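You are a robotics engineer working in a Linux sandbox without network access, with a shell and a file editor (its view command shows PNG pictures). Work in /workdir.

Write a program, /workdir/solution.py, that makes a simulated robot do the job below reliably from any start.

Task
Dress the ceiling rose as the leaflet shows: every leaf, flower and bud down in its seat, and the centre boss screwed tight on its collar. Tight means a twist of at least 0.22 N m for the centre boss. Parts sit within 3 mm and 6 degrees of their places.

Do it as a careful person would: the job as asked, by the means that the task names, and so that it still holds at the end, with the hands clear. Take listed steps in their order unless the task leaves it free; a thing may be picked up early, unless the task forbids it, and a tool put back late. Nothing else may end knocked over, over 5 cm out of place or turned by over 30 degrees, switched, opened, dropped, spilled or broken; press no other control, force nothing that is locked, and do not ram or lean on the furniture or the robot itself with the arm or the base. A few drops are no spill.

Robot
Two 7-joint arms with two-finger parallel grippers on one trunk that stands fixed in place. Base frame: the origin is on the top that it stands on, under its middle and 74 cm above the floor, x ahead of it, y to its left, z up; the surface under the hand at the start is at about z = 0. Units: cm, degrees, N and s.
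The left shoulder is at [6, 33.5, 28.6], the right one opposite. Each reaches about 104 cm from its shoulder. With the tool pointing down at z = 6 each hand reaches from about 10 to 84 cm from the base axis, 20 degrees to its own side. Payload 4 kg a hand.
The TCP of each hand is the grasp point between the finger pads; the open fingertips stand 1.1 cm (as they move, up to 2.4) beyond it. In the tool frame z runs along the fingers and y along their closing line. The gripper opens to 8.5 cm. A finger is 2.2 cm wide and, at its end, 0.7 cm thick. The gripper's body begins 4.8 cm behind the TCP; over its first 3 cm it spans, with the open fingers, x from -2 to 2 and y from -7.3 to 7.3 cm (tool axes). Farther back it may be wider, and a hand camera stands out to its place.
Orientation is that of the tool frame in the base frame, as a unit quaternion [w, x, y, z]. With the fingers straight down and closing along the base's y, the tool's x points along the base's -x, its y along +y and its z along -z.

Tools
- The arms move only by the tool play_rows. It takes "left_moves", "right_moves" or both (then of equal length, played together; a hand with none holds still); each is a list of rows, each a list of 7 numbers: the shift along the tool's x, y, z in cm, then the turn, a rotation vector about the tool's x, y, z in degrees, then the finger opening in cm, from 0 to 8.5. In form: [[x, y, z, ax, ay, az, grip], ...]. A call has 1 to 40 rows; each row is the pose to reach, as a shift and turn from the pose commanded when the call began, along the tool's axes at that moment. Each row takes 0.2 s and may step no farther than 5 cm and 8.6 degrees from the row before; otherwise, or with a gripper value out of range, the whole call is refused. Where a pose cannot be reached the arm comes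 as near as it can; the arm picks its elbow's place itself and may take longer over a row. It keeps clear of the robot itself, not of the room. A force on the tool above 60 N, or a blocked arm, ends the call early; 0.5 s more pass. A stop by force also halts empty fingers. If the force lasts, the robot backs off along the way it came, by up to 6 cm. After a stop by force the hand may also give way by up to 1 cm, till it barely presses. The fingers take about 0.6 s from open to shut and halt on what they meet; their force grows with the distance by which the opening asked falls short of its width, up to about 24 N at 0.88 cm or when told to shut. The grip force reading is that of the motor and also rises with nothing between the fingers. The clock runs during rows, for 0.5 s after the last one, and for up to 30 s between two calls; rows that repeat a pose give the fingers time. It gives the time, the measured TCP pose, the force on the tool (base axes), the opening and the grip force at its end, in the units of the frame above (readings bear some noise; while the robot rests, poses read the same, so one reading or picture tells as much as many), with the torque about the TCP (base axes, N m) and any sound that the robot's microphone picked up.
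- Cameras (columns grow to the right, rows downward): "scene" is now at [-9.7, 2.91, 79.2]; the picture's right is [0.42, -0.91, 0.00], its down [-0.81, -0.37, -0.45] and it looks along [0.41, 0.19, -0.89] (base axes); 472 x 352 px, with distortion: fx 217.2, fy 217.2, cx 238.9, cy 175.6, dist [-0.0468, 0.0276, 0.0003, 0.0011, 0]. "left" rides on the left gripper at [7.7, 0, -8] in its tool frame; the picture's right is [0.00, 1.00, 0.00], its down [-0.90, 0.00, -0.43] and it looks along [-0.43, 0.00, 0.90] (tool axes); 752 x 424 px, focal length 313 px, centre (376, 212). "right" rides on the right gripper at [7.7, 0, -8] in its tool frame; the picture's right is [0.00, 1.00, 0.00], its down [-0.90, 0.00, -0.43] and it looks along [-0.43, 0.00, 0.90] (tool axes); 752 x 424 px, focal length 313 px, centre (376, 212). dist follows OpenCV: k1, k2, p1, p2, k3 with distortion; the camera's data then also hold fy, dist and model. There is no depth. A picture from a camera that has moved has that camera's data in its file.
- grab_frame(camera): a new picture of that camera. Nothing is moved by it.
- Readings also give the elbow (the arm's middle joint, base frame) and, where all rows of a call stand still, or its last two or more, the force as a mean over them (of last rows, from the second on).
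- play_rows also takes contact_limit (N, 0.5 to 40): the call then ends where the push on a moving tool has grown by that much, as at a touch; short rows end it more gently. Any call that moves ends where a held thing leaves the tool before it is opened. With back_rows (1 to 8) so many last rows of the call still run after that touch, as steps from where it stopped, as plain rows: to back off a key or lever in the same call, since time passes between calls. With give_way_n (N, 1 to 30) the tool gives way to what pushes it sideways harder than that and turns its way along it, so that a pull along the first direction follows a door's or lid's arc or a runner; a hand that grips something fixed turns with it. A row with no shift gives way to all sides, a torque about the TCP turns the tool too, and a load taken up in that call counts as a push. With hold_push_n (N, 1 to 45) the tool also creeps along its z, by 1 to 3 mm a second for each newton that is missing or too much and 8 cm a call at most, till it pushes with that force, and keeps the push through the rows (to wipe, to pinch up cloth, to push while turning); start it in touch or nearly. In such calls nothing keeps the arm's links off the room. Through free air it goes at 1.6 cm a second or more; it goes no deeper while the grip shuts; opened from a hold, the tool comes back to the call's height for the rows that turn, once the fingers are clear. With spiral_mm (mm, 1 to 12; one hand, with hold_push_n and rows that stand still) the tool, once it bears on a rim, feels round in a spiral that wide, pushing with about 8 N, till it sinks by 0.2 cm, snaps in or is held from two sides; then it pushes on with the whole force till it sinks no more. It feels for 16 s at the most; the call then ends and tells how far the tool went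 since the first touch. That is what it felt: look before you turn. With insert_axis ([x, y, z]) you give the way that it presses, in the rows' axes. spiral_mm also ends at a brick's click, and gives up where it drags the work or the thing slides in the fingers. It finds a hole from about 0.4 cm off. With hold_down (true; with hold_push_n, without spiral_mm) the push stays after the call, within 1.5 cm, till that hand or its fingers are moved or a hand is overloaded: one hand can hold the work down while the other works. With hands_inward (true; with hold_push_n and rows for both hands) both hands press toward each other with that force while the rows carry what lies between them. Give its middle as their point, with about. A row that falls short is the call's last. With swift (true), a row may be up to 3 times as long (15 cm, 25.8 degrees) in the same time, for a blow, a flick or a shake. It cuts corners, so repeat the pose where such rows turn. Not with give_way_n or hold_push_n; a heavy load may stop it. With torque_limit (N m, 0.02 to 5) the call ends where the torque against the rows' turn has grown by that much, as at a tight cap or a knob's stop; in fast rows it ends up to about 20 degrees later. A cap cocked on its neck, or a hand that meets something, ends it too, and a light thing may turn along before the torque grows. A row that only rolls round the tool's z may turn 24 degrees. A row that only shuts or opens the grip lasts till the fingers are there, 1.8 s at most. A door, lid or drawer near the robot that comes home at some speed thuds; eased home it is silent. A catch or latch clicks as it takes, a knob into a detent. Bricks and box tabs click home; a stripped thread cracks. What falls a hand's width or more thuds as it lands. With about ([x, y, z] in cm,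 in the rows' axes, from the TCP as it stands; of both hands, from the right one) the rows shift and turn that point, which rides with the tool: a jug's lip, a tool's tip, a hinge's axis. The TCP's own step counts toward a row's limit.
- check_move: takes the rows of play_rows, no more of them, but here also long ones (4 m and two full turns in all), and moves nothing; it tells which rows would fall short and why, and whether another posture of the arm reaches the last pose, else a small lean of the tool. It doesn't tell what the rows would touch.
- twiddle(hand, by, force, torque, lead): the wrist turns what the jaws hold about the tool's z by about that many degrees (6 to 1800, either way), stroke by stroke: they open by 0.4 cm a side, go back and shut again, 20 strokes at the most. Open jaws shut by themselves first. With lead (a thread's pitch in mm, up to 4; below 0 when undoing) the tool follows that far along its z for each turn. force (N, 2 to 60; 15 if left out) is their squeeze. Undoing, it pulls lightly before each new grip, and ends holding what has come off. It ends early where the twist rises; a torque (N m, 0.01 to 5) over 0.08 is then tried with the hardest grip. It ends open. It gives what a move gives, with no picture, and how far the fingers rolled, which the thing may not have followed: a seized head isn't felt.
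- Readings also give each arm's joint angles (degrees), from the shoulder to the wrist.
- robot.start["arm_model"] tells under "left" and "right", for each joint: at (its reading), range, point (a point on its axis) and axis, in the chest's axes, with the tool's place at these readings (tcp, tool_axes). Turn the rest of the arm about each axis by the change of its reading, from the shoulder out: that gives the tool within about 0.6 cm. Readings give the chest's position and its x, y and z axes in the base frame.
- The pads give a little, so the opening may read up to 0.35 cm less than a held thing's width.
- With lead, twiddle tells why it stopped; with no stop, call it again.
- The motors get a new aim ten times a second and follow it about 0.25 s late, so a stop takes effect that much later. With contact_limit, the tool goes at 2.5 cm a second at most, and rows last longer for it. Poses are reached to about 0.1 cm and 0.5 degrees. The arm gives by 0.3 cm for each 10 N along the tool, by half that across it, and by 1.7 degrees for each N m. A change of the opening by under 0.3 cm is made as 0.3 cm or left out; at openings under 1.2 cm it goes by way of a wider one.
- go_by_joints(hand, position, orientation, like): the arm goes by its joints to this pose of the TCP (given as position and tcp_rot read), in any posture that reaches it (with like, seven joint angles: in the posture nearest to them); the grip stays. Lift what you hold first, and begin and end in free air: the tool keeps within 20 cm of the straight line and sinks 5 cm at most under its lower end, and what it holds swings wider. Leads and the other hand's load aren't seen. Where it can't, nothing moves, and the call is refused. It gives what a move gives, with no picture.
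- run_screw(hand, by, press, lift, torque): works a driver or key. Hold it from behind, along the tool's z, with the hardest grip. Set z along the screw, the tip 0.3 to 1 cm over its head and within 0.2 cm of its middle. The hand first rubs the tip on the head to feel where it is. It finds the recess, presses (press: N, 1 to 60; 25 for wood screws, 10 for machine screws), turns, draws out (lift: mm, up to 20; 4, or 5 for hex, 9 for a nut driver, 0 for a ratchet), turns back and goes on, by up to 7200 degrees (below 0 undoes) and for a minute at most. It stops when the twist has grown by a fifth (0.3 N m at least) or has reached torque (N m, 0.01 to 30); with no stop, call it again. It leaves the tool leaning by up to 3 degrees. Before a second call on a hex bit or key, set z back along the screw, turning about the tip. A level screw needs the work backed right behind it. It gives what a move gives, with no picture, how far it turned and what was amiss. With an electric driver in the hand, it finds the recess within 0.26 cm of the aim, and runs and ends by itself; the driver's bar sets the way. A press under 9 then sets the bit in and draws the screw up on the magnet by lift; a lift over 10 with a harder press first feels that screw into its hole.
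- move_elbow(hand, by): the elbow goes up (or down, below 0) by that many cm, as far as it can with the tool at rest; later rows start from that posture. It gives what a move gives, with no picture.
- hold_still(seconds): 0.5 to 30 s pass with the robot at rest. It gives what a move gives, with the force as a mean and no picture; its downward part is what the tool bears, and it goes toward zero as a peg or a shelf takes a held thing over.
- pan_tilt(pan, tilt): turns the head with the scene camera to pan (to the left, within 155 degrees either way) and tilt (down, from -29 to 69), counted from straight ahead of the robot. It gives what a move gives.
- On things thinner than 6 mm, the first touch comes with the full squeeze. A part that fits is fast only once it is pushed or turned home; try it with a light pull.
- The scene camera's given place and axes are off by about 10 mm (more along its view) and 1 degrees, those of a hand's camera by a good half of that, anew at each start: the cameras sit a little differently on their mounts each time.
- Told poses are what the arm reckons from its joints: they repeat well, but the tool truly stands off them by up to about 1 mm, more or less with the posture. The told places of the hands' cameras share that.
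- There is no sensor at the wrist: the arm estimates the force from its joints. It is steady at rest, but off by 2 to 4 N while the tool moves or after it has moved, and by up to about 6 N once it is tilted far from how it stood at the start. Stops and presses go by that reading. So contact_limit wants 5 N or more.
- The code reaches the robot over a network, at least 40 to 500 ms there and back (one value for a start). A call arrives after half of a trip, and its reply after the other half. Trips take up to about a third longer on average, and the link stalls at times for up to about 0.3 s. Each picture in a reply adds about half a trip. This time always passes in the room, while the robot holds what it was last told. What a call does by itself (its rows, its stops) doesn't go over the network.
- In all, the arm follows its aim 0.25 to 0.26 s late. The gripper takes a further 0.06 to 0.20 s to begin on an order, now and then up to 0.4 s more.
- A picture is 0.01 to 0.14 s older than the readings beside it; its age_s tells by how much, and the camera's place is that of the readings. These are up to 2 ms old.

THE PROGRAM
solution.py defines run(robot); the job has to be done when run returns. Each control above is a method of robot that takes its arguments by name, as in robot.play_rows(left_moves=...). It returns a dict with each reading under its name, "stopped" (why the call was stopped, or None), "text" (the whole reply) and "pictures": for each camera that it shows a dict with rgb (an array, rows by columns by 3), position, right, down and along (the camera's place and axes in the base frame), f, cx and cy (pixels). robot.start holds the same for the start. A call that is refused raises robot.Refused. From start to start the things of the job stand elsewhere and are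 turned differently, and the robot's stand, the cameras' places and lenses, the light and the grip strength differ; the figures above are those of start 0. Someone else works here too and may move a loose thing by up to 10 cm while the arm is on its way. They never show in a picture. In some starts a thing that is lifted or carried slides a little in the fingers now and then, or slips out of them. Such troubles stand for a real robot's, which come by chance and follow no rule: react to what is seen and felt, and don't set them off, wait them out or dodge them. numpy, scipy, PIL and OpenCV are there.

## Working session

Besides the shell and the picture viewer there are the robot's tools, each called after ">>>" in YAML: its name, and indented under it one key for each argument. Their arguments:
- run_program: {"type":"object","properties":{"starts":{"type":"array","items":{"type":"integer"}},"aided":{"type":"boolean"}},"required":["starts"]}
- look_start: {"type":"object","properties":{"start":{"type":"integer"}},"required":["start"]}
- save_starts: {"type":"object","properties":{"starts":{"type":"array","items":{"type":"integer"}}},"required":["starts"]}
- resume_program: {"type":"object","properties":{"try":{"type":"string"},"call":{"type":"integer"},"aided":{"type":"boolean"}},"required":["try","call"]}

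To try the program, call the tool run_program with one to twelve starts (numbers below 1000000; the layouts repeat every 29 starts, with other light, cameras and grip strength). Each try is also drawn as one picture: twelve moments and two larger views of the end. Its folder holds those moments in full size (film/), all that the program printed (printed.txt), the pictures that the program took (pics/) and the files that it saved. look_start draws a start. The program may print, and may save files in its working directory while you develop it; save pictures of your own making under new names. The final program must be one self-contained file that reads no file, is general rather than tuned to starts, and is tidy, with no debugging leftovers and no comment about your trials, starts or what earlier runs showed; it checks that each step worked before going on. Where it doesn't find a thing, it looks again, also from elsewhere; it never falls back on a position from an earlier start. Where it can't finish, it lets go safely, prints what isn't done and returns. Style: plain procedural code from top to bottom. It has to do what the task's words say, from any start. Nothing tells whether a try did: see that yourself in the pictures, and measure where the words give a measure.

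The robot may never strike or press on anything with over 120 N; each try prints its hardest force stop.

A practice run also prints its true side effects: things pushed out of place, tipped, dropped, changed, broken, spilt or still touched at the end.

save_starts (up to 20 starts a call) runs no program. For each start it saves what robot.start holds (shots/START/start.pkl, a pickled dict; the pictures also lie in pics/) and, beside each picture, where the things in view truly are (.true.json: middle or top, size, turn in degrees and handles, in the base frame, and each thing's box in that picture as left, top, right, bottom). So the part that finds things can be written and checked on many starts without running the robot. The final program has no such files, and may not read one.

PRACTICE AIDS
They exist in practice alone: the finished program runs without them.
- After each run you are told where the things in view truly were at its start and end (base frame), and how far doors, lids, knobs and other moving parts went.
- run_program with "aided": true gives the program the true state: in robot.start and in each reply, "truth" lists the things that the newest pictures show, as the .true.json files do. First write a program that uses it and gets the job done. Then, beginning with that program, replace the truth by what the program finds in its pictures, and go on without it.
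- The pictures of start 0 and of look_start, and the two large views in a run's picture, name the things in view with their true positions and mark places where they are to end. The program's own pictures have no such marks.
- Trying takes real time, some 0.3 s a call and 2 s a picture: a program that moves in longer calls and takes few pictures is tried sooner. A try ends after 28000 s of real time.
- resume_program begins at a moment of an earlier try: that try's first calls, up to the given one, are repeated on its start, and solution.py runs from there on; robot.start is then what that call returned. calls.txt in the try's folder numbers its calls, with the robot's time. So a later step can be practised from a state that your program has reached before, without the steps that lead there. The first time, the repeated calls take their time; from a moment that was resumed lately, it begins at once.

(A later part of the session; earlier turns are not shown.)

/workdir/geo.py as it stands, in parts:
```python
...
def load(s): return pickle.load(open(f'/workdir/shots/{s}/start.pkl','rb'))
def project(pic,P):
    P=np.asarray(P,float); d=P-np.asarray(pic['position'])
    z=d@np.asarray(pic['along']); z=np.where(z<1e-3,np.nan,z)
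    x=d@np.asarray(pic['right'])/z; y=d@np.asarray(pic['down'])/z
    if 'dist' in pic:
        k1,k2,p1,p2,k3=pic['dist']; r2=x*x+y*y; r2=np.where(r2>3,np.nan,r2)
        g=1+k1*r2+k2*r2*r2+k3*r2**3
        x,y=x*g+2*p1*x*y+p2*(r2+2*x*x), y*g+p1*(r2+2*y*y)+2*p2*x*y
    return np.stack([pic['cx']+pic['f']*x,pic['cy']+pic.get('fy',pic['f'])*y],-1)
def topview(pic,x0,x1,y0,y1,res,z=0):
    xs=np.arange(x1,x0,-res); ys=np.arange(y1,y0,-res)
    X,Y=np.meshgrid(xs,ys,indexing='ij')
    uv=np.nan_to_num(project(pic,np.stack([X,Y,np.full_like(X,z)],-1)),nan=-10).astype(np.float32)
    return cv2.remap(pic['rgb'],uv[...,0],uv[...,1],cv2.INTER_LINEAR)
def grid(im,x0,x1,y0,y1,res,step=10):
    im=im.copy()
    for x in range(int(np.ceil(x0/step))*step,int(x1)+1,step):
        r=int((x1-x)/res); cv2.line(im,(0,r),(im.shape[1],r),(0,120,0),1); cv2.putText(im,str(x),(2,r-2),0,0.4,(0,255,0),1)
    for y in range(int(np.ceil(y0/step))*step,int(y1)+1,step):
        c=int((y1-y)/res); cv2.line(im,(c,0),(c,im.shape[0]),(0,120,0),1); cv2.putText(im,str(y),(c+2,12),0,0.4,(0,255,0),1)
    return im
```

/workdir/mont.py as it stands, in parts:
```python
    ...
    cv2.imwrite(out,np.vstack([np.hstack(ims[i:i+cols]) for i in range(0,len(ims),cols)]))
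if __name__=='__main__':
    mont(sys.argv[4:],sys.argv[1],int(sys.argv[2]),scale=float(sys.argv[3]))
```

View /workdir/v/a.png

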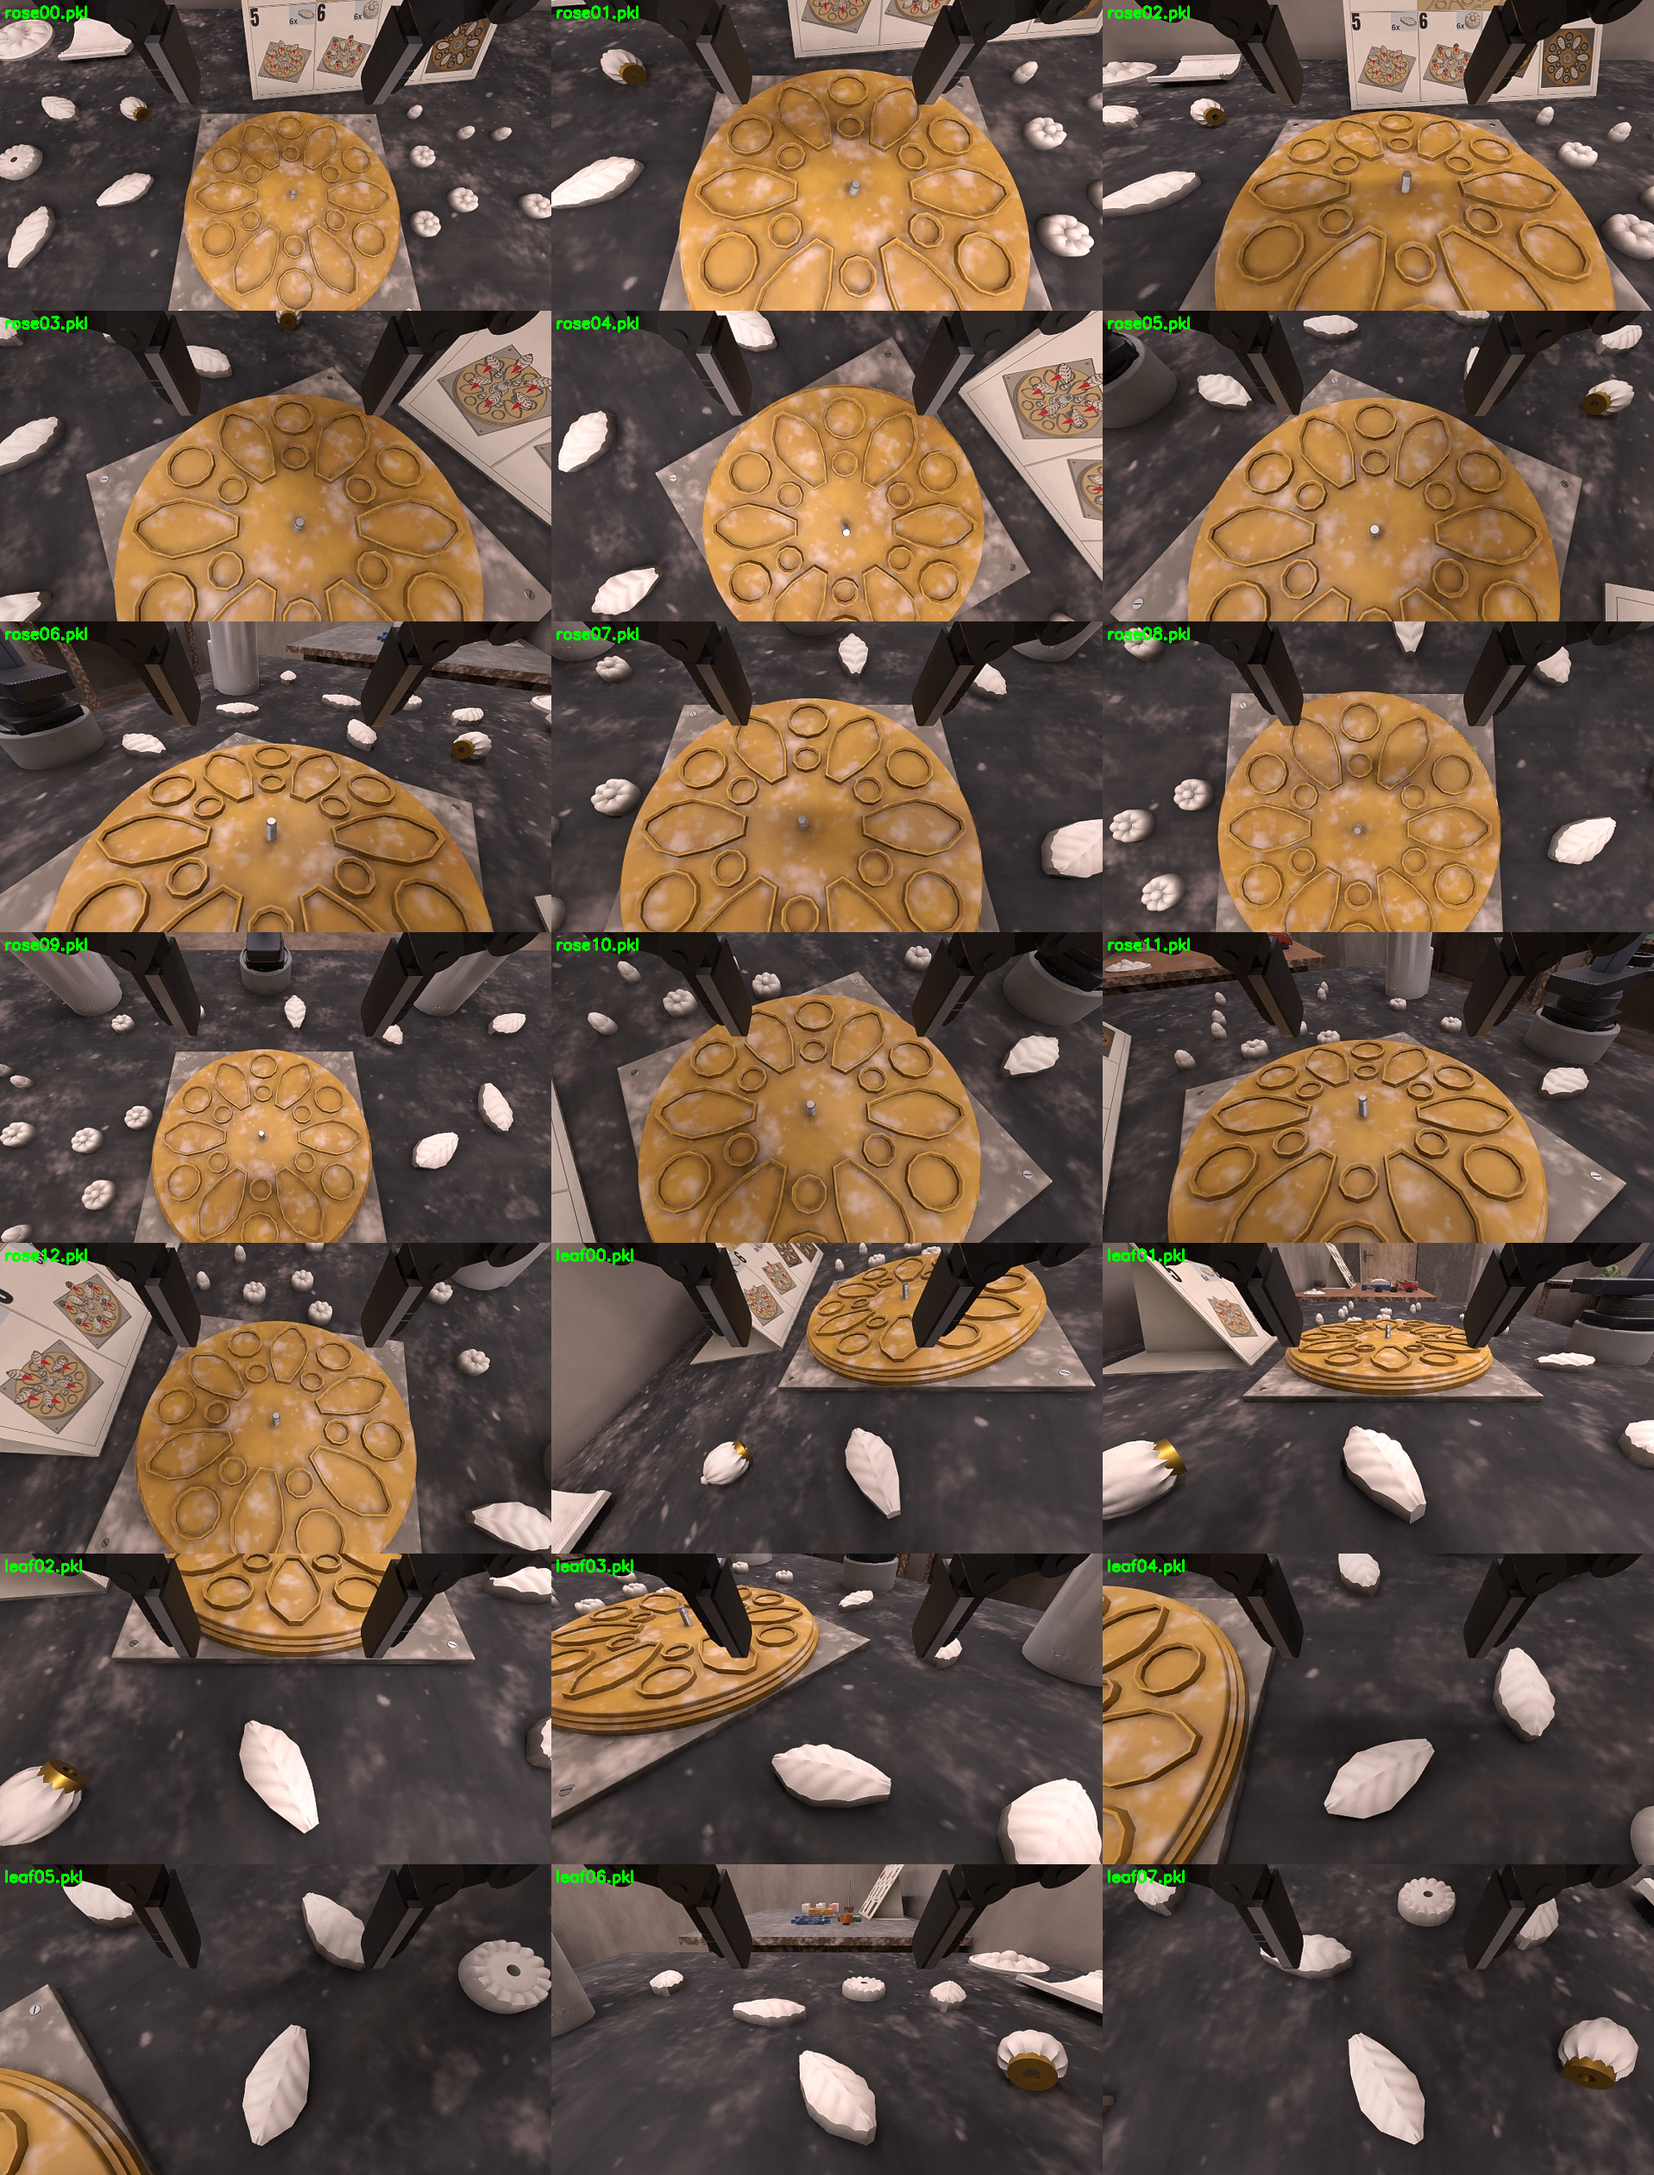

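```bash
cd /workdir; cat > ba.py <<'E'
import numpy as np, cv2, pickle, glob, sys
from scipy.spatial.transform import Rotation as Rot
from scipy.optimize import least_squares
from geo import project, topview
def corrected(pic,c):
    A=np.stack([pic['right'],pic['down'],pic['along']],1)
    u,_,vt=np.linalg.svd(A); A=u@vt
    B=A@Rot.from_rotvec(c[3:6]).as_matrix()
    q=dict(pic); q['position']=pic['position']+A@c[:3]; q['right'],q['down'],q['along']=B.T
    if len(c)>6: q['f']=pic['f']*(1+c[6]); q['cx']=pic['cx']+c[7]; q['cy']=pic['cy']+c[8]
    return q
def ray(pic,uv):
    uv=np.asarray(uv,float)
    d=pic['along']+((uv[...,0:1]-pic['cx'])/pic['f'])*pic['right']+((uv[...,1:2]-pic['cy'])/pic['f'])*pic['down']
    return d/np.linalg.norm(d,axis=-1,keepdims=True)
def patch(g,pic,P,half,res):
    a=np.arange(-half,half+1)*res
    X,Y=np.meshgrid(P[0]+a,P[1]+a,indexing='ij')
    uv=project(pic,np.stack([X,Y,np.full_like(X,P[2])],-1))
    if not np.isfinite(uv).all() or uv[...,0].min()<1 or uv[...,0].max()>750 or uv[...,1].min()<1 or uv[...,1].max()>422: return None
    return cv2.remap(g,uv[...,0].astype('f4'),uv[...,1].astype('f4'),cv2.INTER_LINEAR)
def match(pics,c,pts,search,res=0.06,half=12):
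    cp=[corrected(p,c) for p in pics]
    gs=[cv2.GaussianBlur(p['rgb'][:,:,2].astype('f4'),(0,0),0.8) for p in pics]
    obs=[]
    for j,P in enumerate(pts):
        sc=[]
        for i,p in enumerate(cp):
            d=P-p['position']; sc.append(-d[2]/np.linalg.norm(d)**3)
        ref=None
        o=[]
        for i in np.argsort(sc)[::-1]:
            if sc[i]<0.0007: break
            uv=project(cp[i],P)
            if uv[1]>265: continue
            if ref is None:
                ref=patch(gs[i],cp[i],P,half,res)
                if ref is not None: o.append((i,uv))
                continue
            big=patch(gs[i],cp[i],P,half+search,res)
            if big is None: continue
            m=cv2.matchTemplate(big,ref,cv2.TM_CCOEFF_NORMED)
            a,b=np.unravel_index(m.argmax(),m.shape)
            if m[a,b]<0.85 or a in(0,2*search) or b in (0,2*search): continue
            da=0.5*(m[a-1,b]-m[a+1,b])/(m[a-1,b]-2*m[a,b]+m[a+1,b]); db=0.5*(m[a,b-1]-m[a,b+1])/(m[a,b-1]-2*m[a,b]+m[a,b+1])
            o.append((i,project(cp[i],P+np.array([a+da-search,b+db-search,0])*res)))
        if len(o)>=3: obs+= [(j,i,uv) for i,uv in o]
    return obs
def triang(cp,obs,n):
    J=np.array([o[0] for o in obs]); I=np.array([o[1] for o in obs]); UV=np.array([o[2] for o in obs])
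    D=np.zeros((len(obs),3)); O=D.copy()
    for i,p in enumerate(cp):
        m=I==i; D[m]=ray(p,UV[m]); O[m]=p['position']
    M=np.eye(3)-D[:,:,None]*D[:,None,:]
    A=np.zeros((n,3,3)); b=np.zeros((n,3)); np.add.at(A,J,M); np.add.at(b,J,(M@O[:,:,None])[...,0])
    X=np.linalg.solve(A+1e-9*np.eye(3),b[...,None])[...,0]
    r=np.zeros((len(obs),2))
    for i,p in enumerate(cp):
        m=I==i; r[m]=project(p,X[J[m]])-UV[m]
    return X,np.nan_to_num(r,nan=50),J,I
def calibrate(pics,centre,intr=False,ztop=1.8):
    pts=[]
    for x in np.arange(-24,24,1.7):
        for y in np.arange(-28,28,1.7):
            if np.hypot(x,y)<4 or np.hypot(x,y)<13: pts.append([centre[0]+x,centre[1]+y,ztop])
            elif max(abs(x),abs(y))>17: pts.append([centre[0]+x,centre[1]+y,0])
    pts=np.array(pts); c=np.zeros(9 if intr else 6)
    for search in (22,8,5):
        obs=match(pics,c,pts,search)
        f=lambda c: triang([corrected(p,c) for p in pics],obs,len(pts))[1].ravel()
        s=least_squares(f,c,loss='cauchy',f_scale=0.5,x_scale=[.1,.1,.1,.003,.003,.003,.003,1,1][:len(c)]); c=s.x
        X,r,J,I=triang([corrected(p,c) for p in pics],obs,len(pts))
        print(len(obs),np.round(c[:3],3),np.round(np.degrees(c[3:6]),3),c[6:],'med res',np.median(np.abs(r)))
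        u=np.unique(J); t=u[pts[u,2]==0]; k=u[pts[u,2]>0]
        print('  z table',np.round(np.percentile(X[t,2],[25,50,75]),3),len(t),'z rose',np.round(np.percentile(X[k,2],[10,25,50,75,90]),3),len(k))
    for i in range(len(pics)): print(i,(I==i).sum(),np.round(np.median(r[I==i],0),2),np.round(np.median(np.abs(r[I==i])),2))
    return c
if __name__=='__main__':
    R='runs/005_start11'
    pics=[pickle.load(open(f,'rb'))['pic'] for f in sorted(glob.glob(R+'/rose??.pkl'))+sorted(glob.glob(R+'/leaf??.pkl'))]
    c=calibrate(pics,[33.5,2]); np.save('c11.npy',c)
    c=calibrate(pics,[33.5,2],True); np.save('c11i.npy',c)
E
time python3 ba.py
```

```text
1423 [ 0.336 -0.356 -0.369] [-0.209 -0.221 -0.022] [] med res 0.2911712803772275
  z table [-0.146 -0.114 -0.048] 115 z rose [2.442 2.475 2.533 2.651 2.789] 140
1213 [ 0.338 -0.343 -0.388] [-0.18  -0.213 -0.091] [] med res 0.2687978850092634
  z table [-0.138 -0.113 -0.025] 111 z rose [2.397 2.454 2.514 2.592 2.733] 125
855 [ 0.337 -0.333 -0.383] [-0.147 -0.224 -0.077] [] med res 0.26618477926504625
  z table [-0.131 -0.104 -0.053] 103 z rose [2.245 2.397 2.477 2.6   2.749] 75
0 21 [0.12 0.15] 0.15
1 41 [-0.04 -0.03] 0.31
2 4 [-0.38  0.02] 0.25
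3 40 [ 0.3  -0.13] 0.27
4 61 [ 0.25 -0.06] 0.23
5 32 [0.01 0.01] 0.17
6 3 [-0.18 -0.24] 0.24
7 54 [-0.04 -0.01] 0.22
8 64 [-0.11 -0.11] 0.23
9 31 [0.33 0.12] 0.22
10 42 [ 0.06 -0.08] 0.19
11 6 [0.36 0.02] 0.09
12 43 [0.32 0.13] 0.24
13 50 [-0.61 -0.34] 0.4
14 52 [0.04 0.47] 0.31
15 67 [ 0.04 -0.16] 0.26
16 40 [-0.07  0.19] 0.21
17 23 [0.13 0.16] 0.32
18 30 [0.29 0.72] 0.59
19 53 [-0.39 -0.32] 0.4
20 64 [-0.28  0.08] 0.29
21 34 [0.1  0.18] 0.29
1423 [ 0.309 -0.366 -0.332] [-0.04  -0.314  0.016] [-0.00242219 -0.96092154 -1.19366138] med res 0.2779207034324713
  z table [-0.139 -0.113 -0.05 ] 115 z rose [2.447 2.478 2.536 2.643 2.785] 140
1197 [ 0.314 -0.35  -0.37 ] [-0.069 -0.309 -0.046] [-8.63068793e-04 -9.30164594e-01 -7.75764133e-01] med res 0.2642657310700258
  z table [-0.134 -0.103 -0.022] 108 z rose [2.402 2.454 2.518 2.587 2.732] 125
858 [ 0.304 -0.341 -0.374] [-0.105 -0.317 -0.025] [-4.69876112e-04 -1.04978220e+00 -3.81301544e-01] med res 0.2597691395240389
  z table [-0.132 -0.105 -0.046] 104 z rose [2.293 2.405 2.47  2.623 2.75 ] 75
0 21 [-0.1   0.08] 0.14
1 40 [ 0.03 -0.04] 0.29
2 5 [-0.76 -0.01] 0.19
3 40 [ 0.33 -0.16] 0.27
4 62 [ 0.13 -0.08] 0.2
5 32 [-0.03  0.04] 0.24
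6 3 [-0.13 -0.2 ] 0.22
7 55 [ 0.06 -0.04] 0.17
8 64 [-0.24 -0.13] 0.22
9 32 [0.15 0.04] 0.17
10 41 [ 0.08 -0.1 ] 0.23
11 6 [0.48 0.09] 0.14
12 41 [0.26 0.14] 0.2
13 52 [-0.56 -0.29] 0.43
14 52 [0.17 0.46] 0.38
15 67 [ 0.22 -0.18] 0.28
16 40 [-0.14  0.17] 0.26
17 23 [ 0.15 -0.01] 0.37
18 29 [0.27 0.65] 0.59
19 54 [-0.34 -0.38] 0.41
20 65 [-0.13  0.13] 0.24
21 34 [-0.02  0.21] 0.25
real	0m6.947s
user	0m8.101s
sys	0m0.147s
```

```bash
cd /workdir; cat > t.py <<'E'
from ba import *
R='runs/005_start11'
c=np.load('c11.npy')
pics=[corrected(pickle.load(open(f,'rb'))['pic'],c) for f in sorted(glob.glob(R+'/rose??.pkl'))]
def stack(z,x0,x1,y0,y1,res,idx):
    ims=[]
    for i in idx:
        p=dict(pics[i]); rgb=p['rgb'].astype('f4').copy(); m=np.ones(rgb.shape[:2],'f4'); m[270:,:290]=0; m[270:,462:]=0
        p['rgb']=np.dstack([rgb,m]); ims.append(topview(p,x0,x1,y0,y1,res,z))
    ims=np.array(ims); w=(ims[...,3:]>0.999)
    a=np.where(w,ims[...,:3],np.nan)
    return np.nan_to_num(np.nanmean(a,0)), np.nan_to_num(np.nanstd(a[...,0]/np.nanmean(a[...,0],(1,2),keepdims=True),0))
import warnings; warnings.simplefilter('ignore')
im,_=stack(2.8,17,50,-15,18,0.022,[1,3,4,5,7,8,10,12])
cv2.imwrite('v/a.png',grid(im.astype('u1'),17,50,-15,18,0.022,5)[:,:,::-1]) if 0 else cv2.imwrite('v/a.png',im.astype('u1')[:,:,::-1])
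ims=[stack(z,28,39,1,17,0.025,[1,2,3,4,5,6,7,8,10,11,12])[0] for z in (2.3,2.45,2.6,2.75,2.9,3.05)]
cv2.imwrite('v/b.png',np.vstack([np.hstack(ims[:3]),np.hstack(ims[3:])]).astype('u1')[:,:,::-1])
E
python3 t.py
```

```text
(no output)
```

View /workdir/v/a.png

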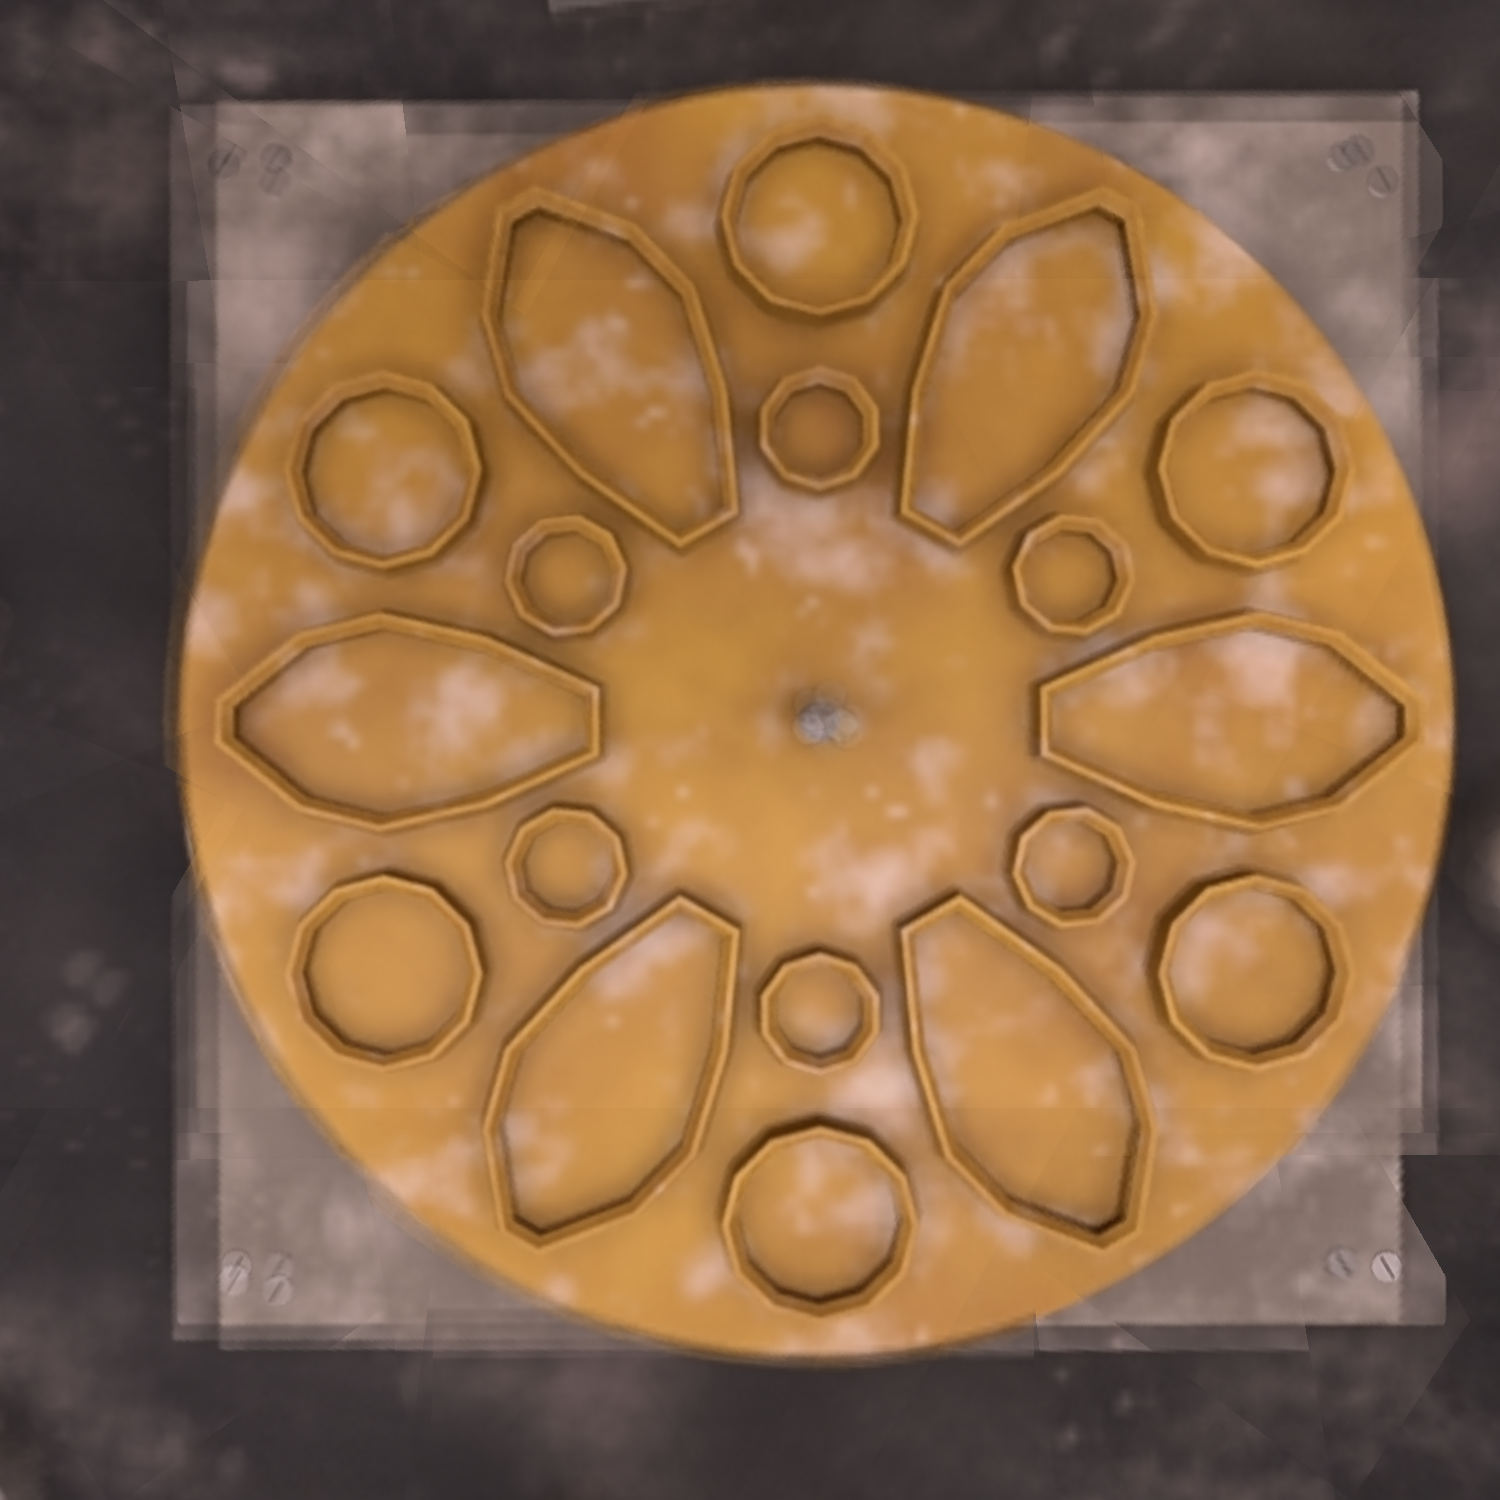

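View /workdir/v/b.png

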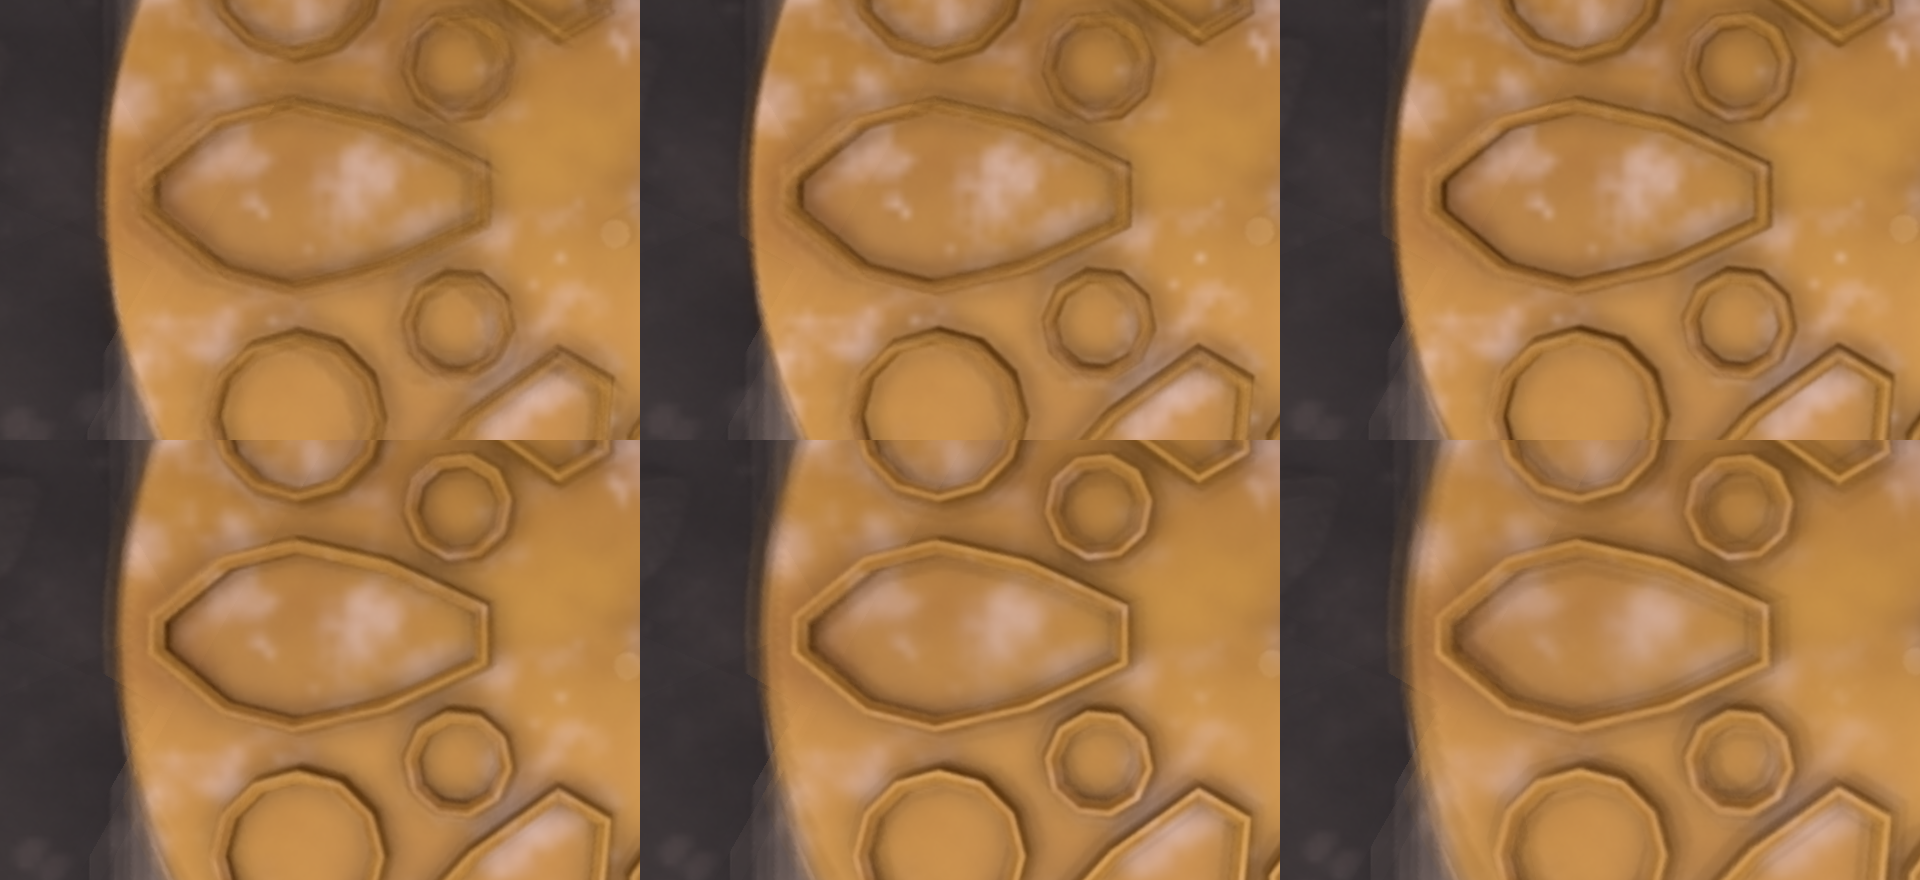

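```bash
cd /workdir; cat > t.py <<'E'
from ba import *
R='runs/005_start11'
c=np.load('c11.npy')
def crop(pic,P,half=5.0,n=400):
    d=np.array(P)-pic['position']; D=np.linalg.norm(d); d/=D
    r=np.cross(d,[0,0,1]); r/=np.linalg.norm(r); u=np.cross(r,d)
    a=np.linspace(-half,half,n); A,B=np.meshgrid(a,-a)
    uv=np.nan_to_num(project(pic,np.array(P)+A[...,None]*r+B[...,None]*u),nan=-10).astype('f4')
    return cv2.remap(pic['rgb'],uv[...,0],uv[...,1],cv2.INTER_CUBIC)
if __name__=='__main__':
  for name,P,half in [('leaf',[35.4,24.1,1],4.6),('boss',[48.5,28.5,1.7],4),('collar',[39,45.5,.7],4.2)]:
    pics=[corrected(pickle.load(open(f,'rb'))['pic'],c) for f in sorted(glob.glob(R+f'/{name}??.pkl'))]
    ims=[crop(p,P,half,380) for p in pics]; ims.append(ims[0]*0)
    cv2.imwrite(f'v/{name}.png',np.vstack([np.hstack(ims[:5]),np.hstack(ims[5:])])[:,:,::-1])
  cv2.imwrite('v/a.png',np.vstack([cv2.imread(f'v/{n}.png') for n in ('leaf','boss','collar')]))
E
python3 t.py
```

```text
(no output)
```

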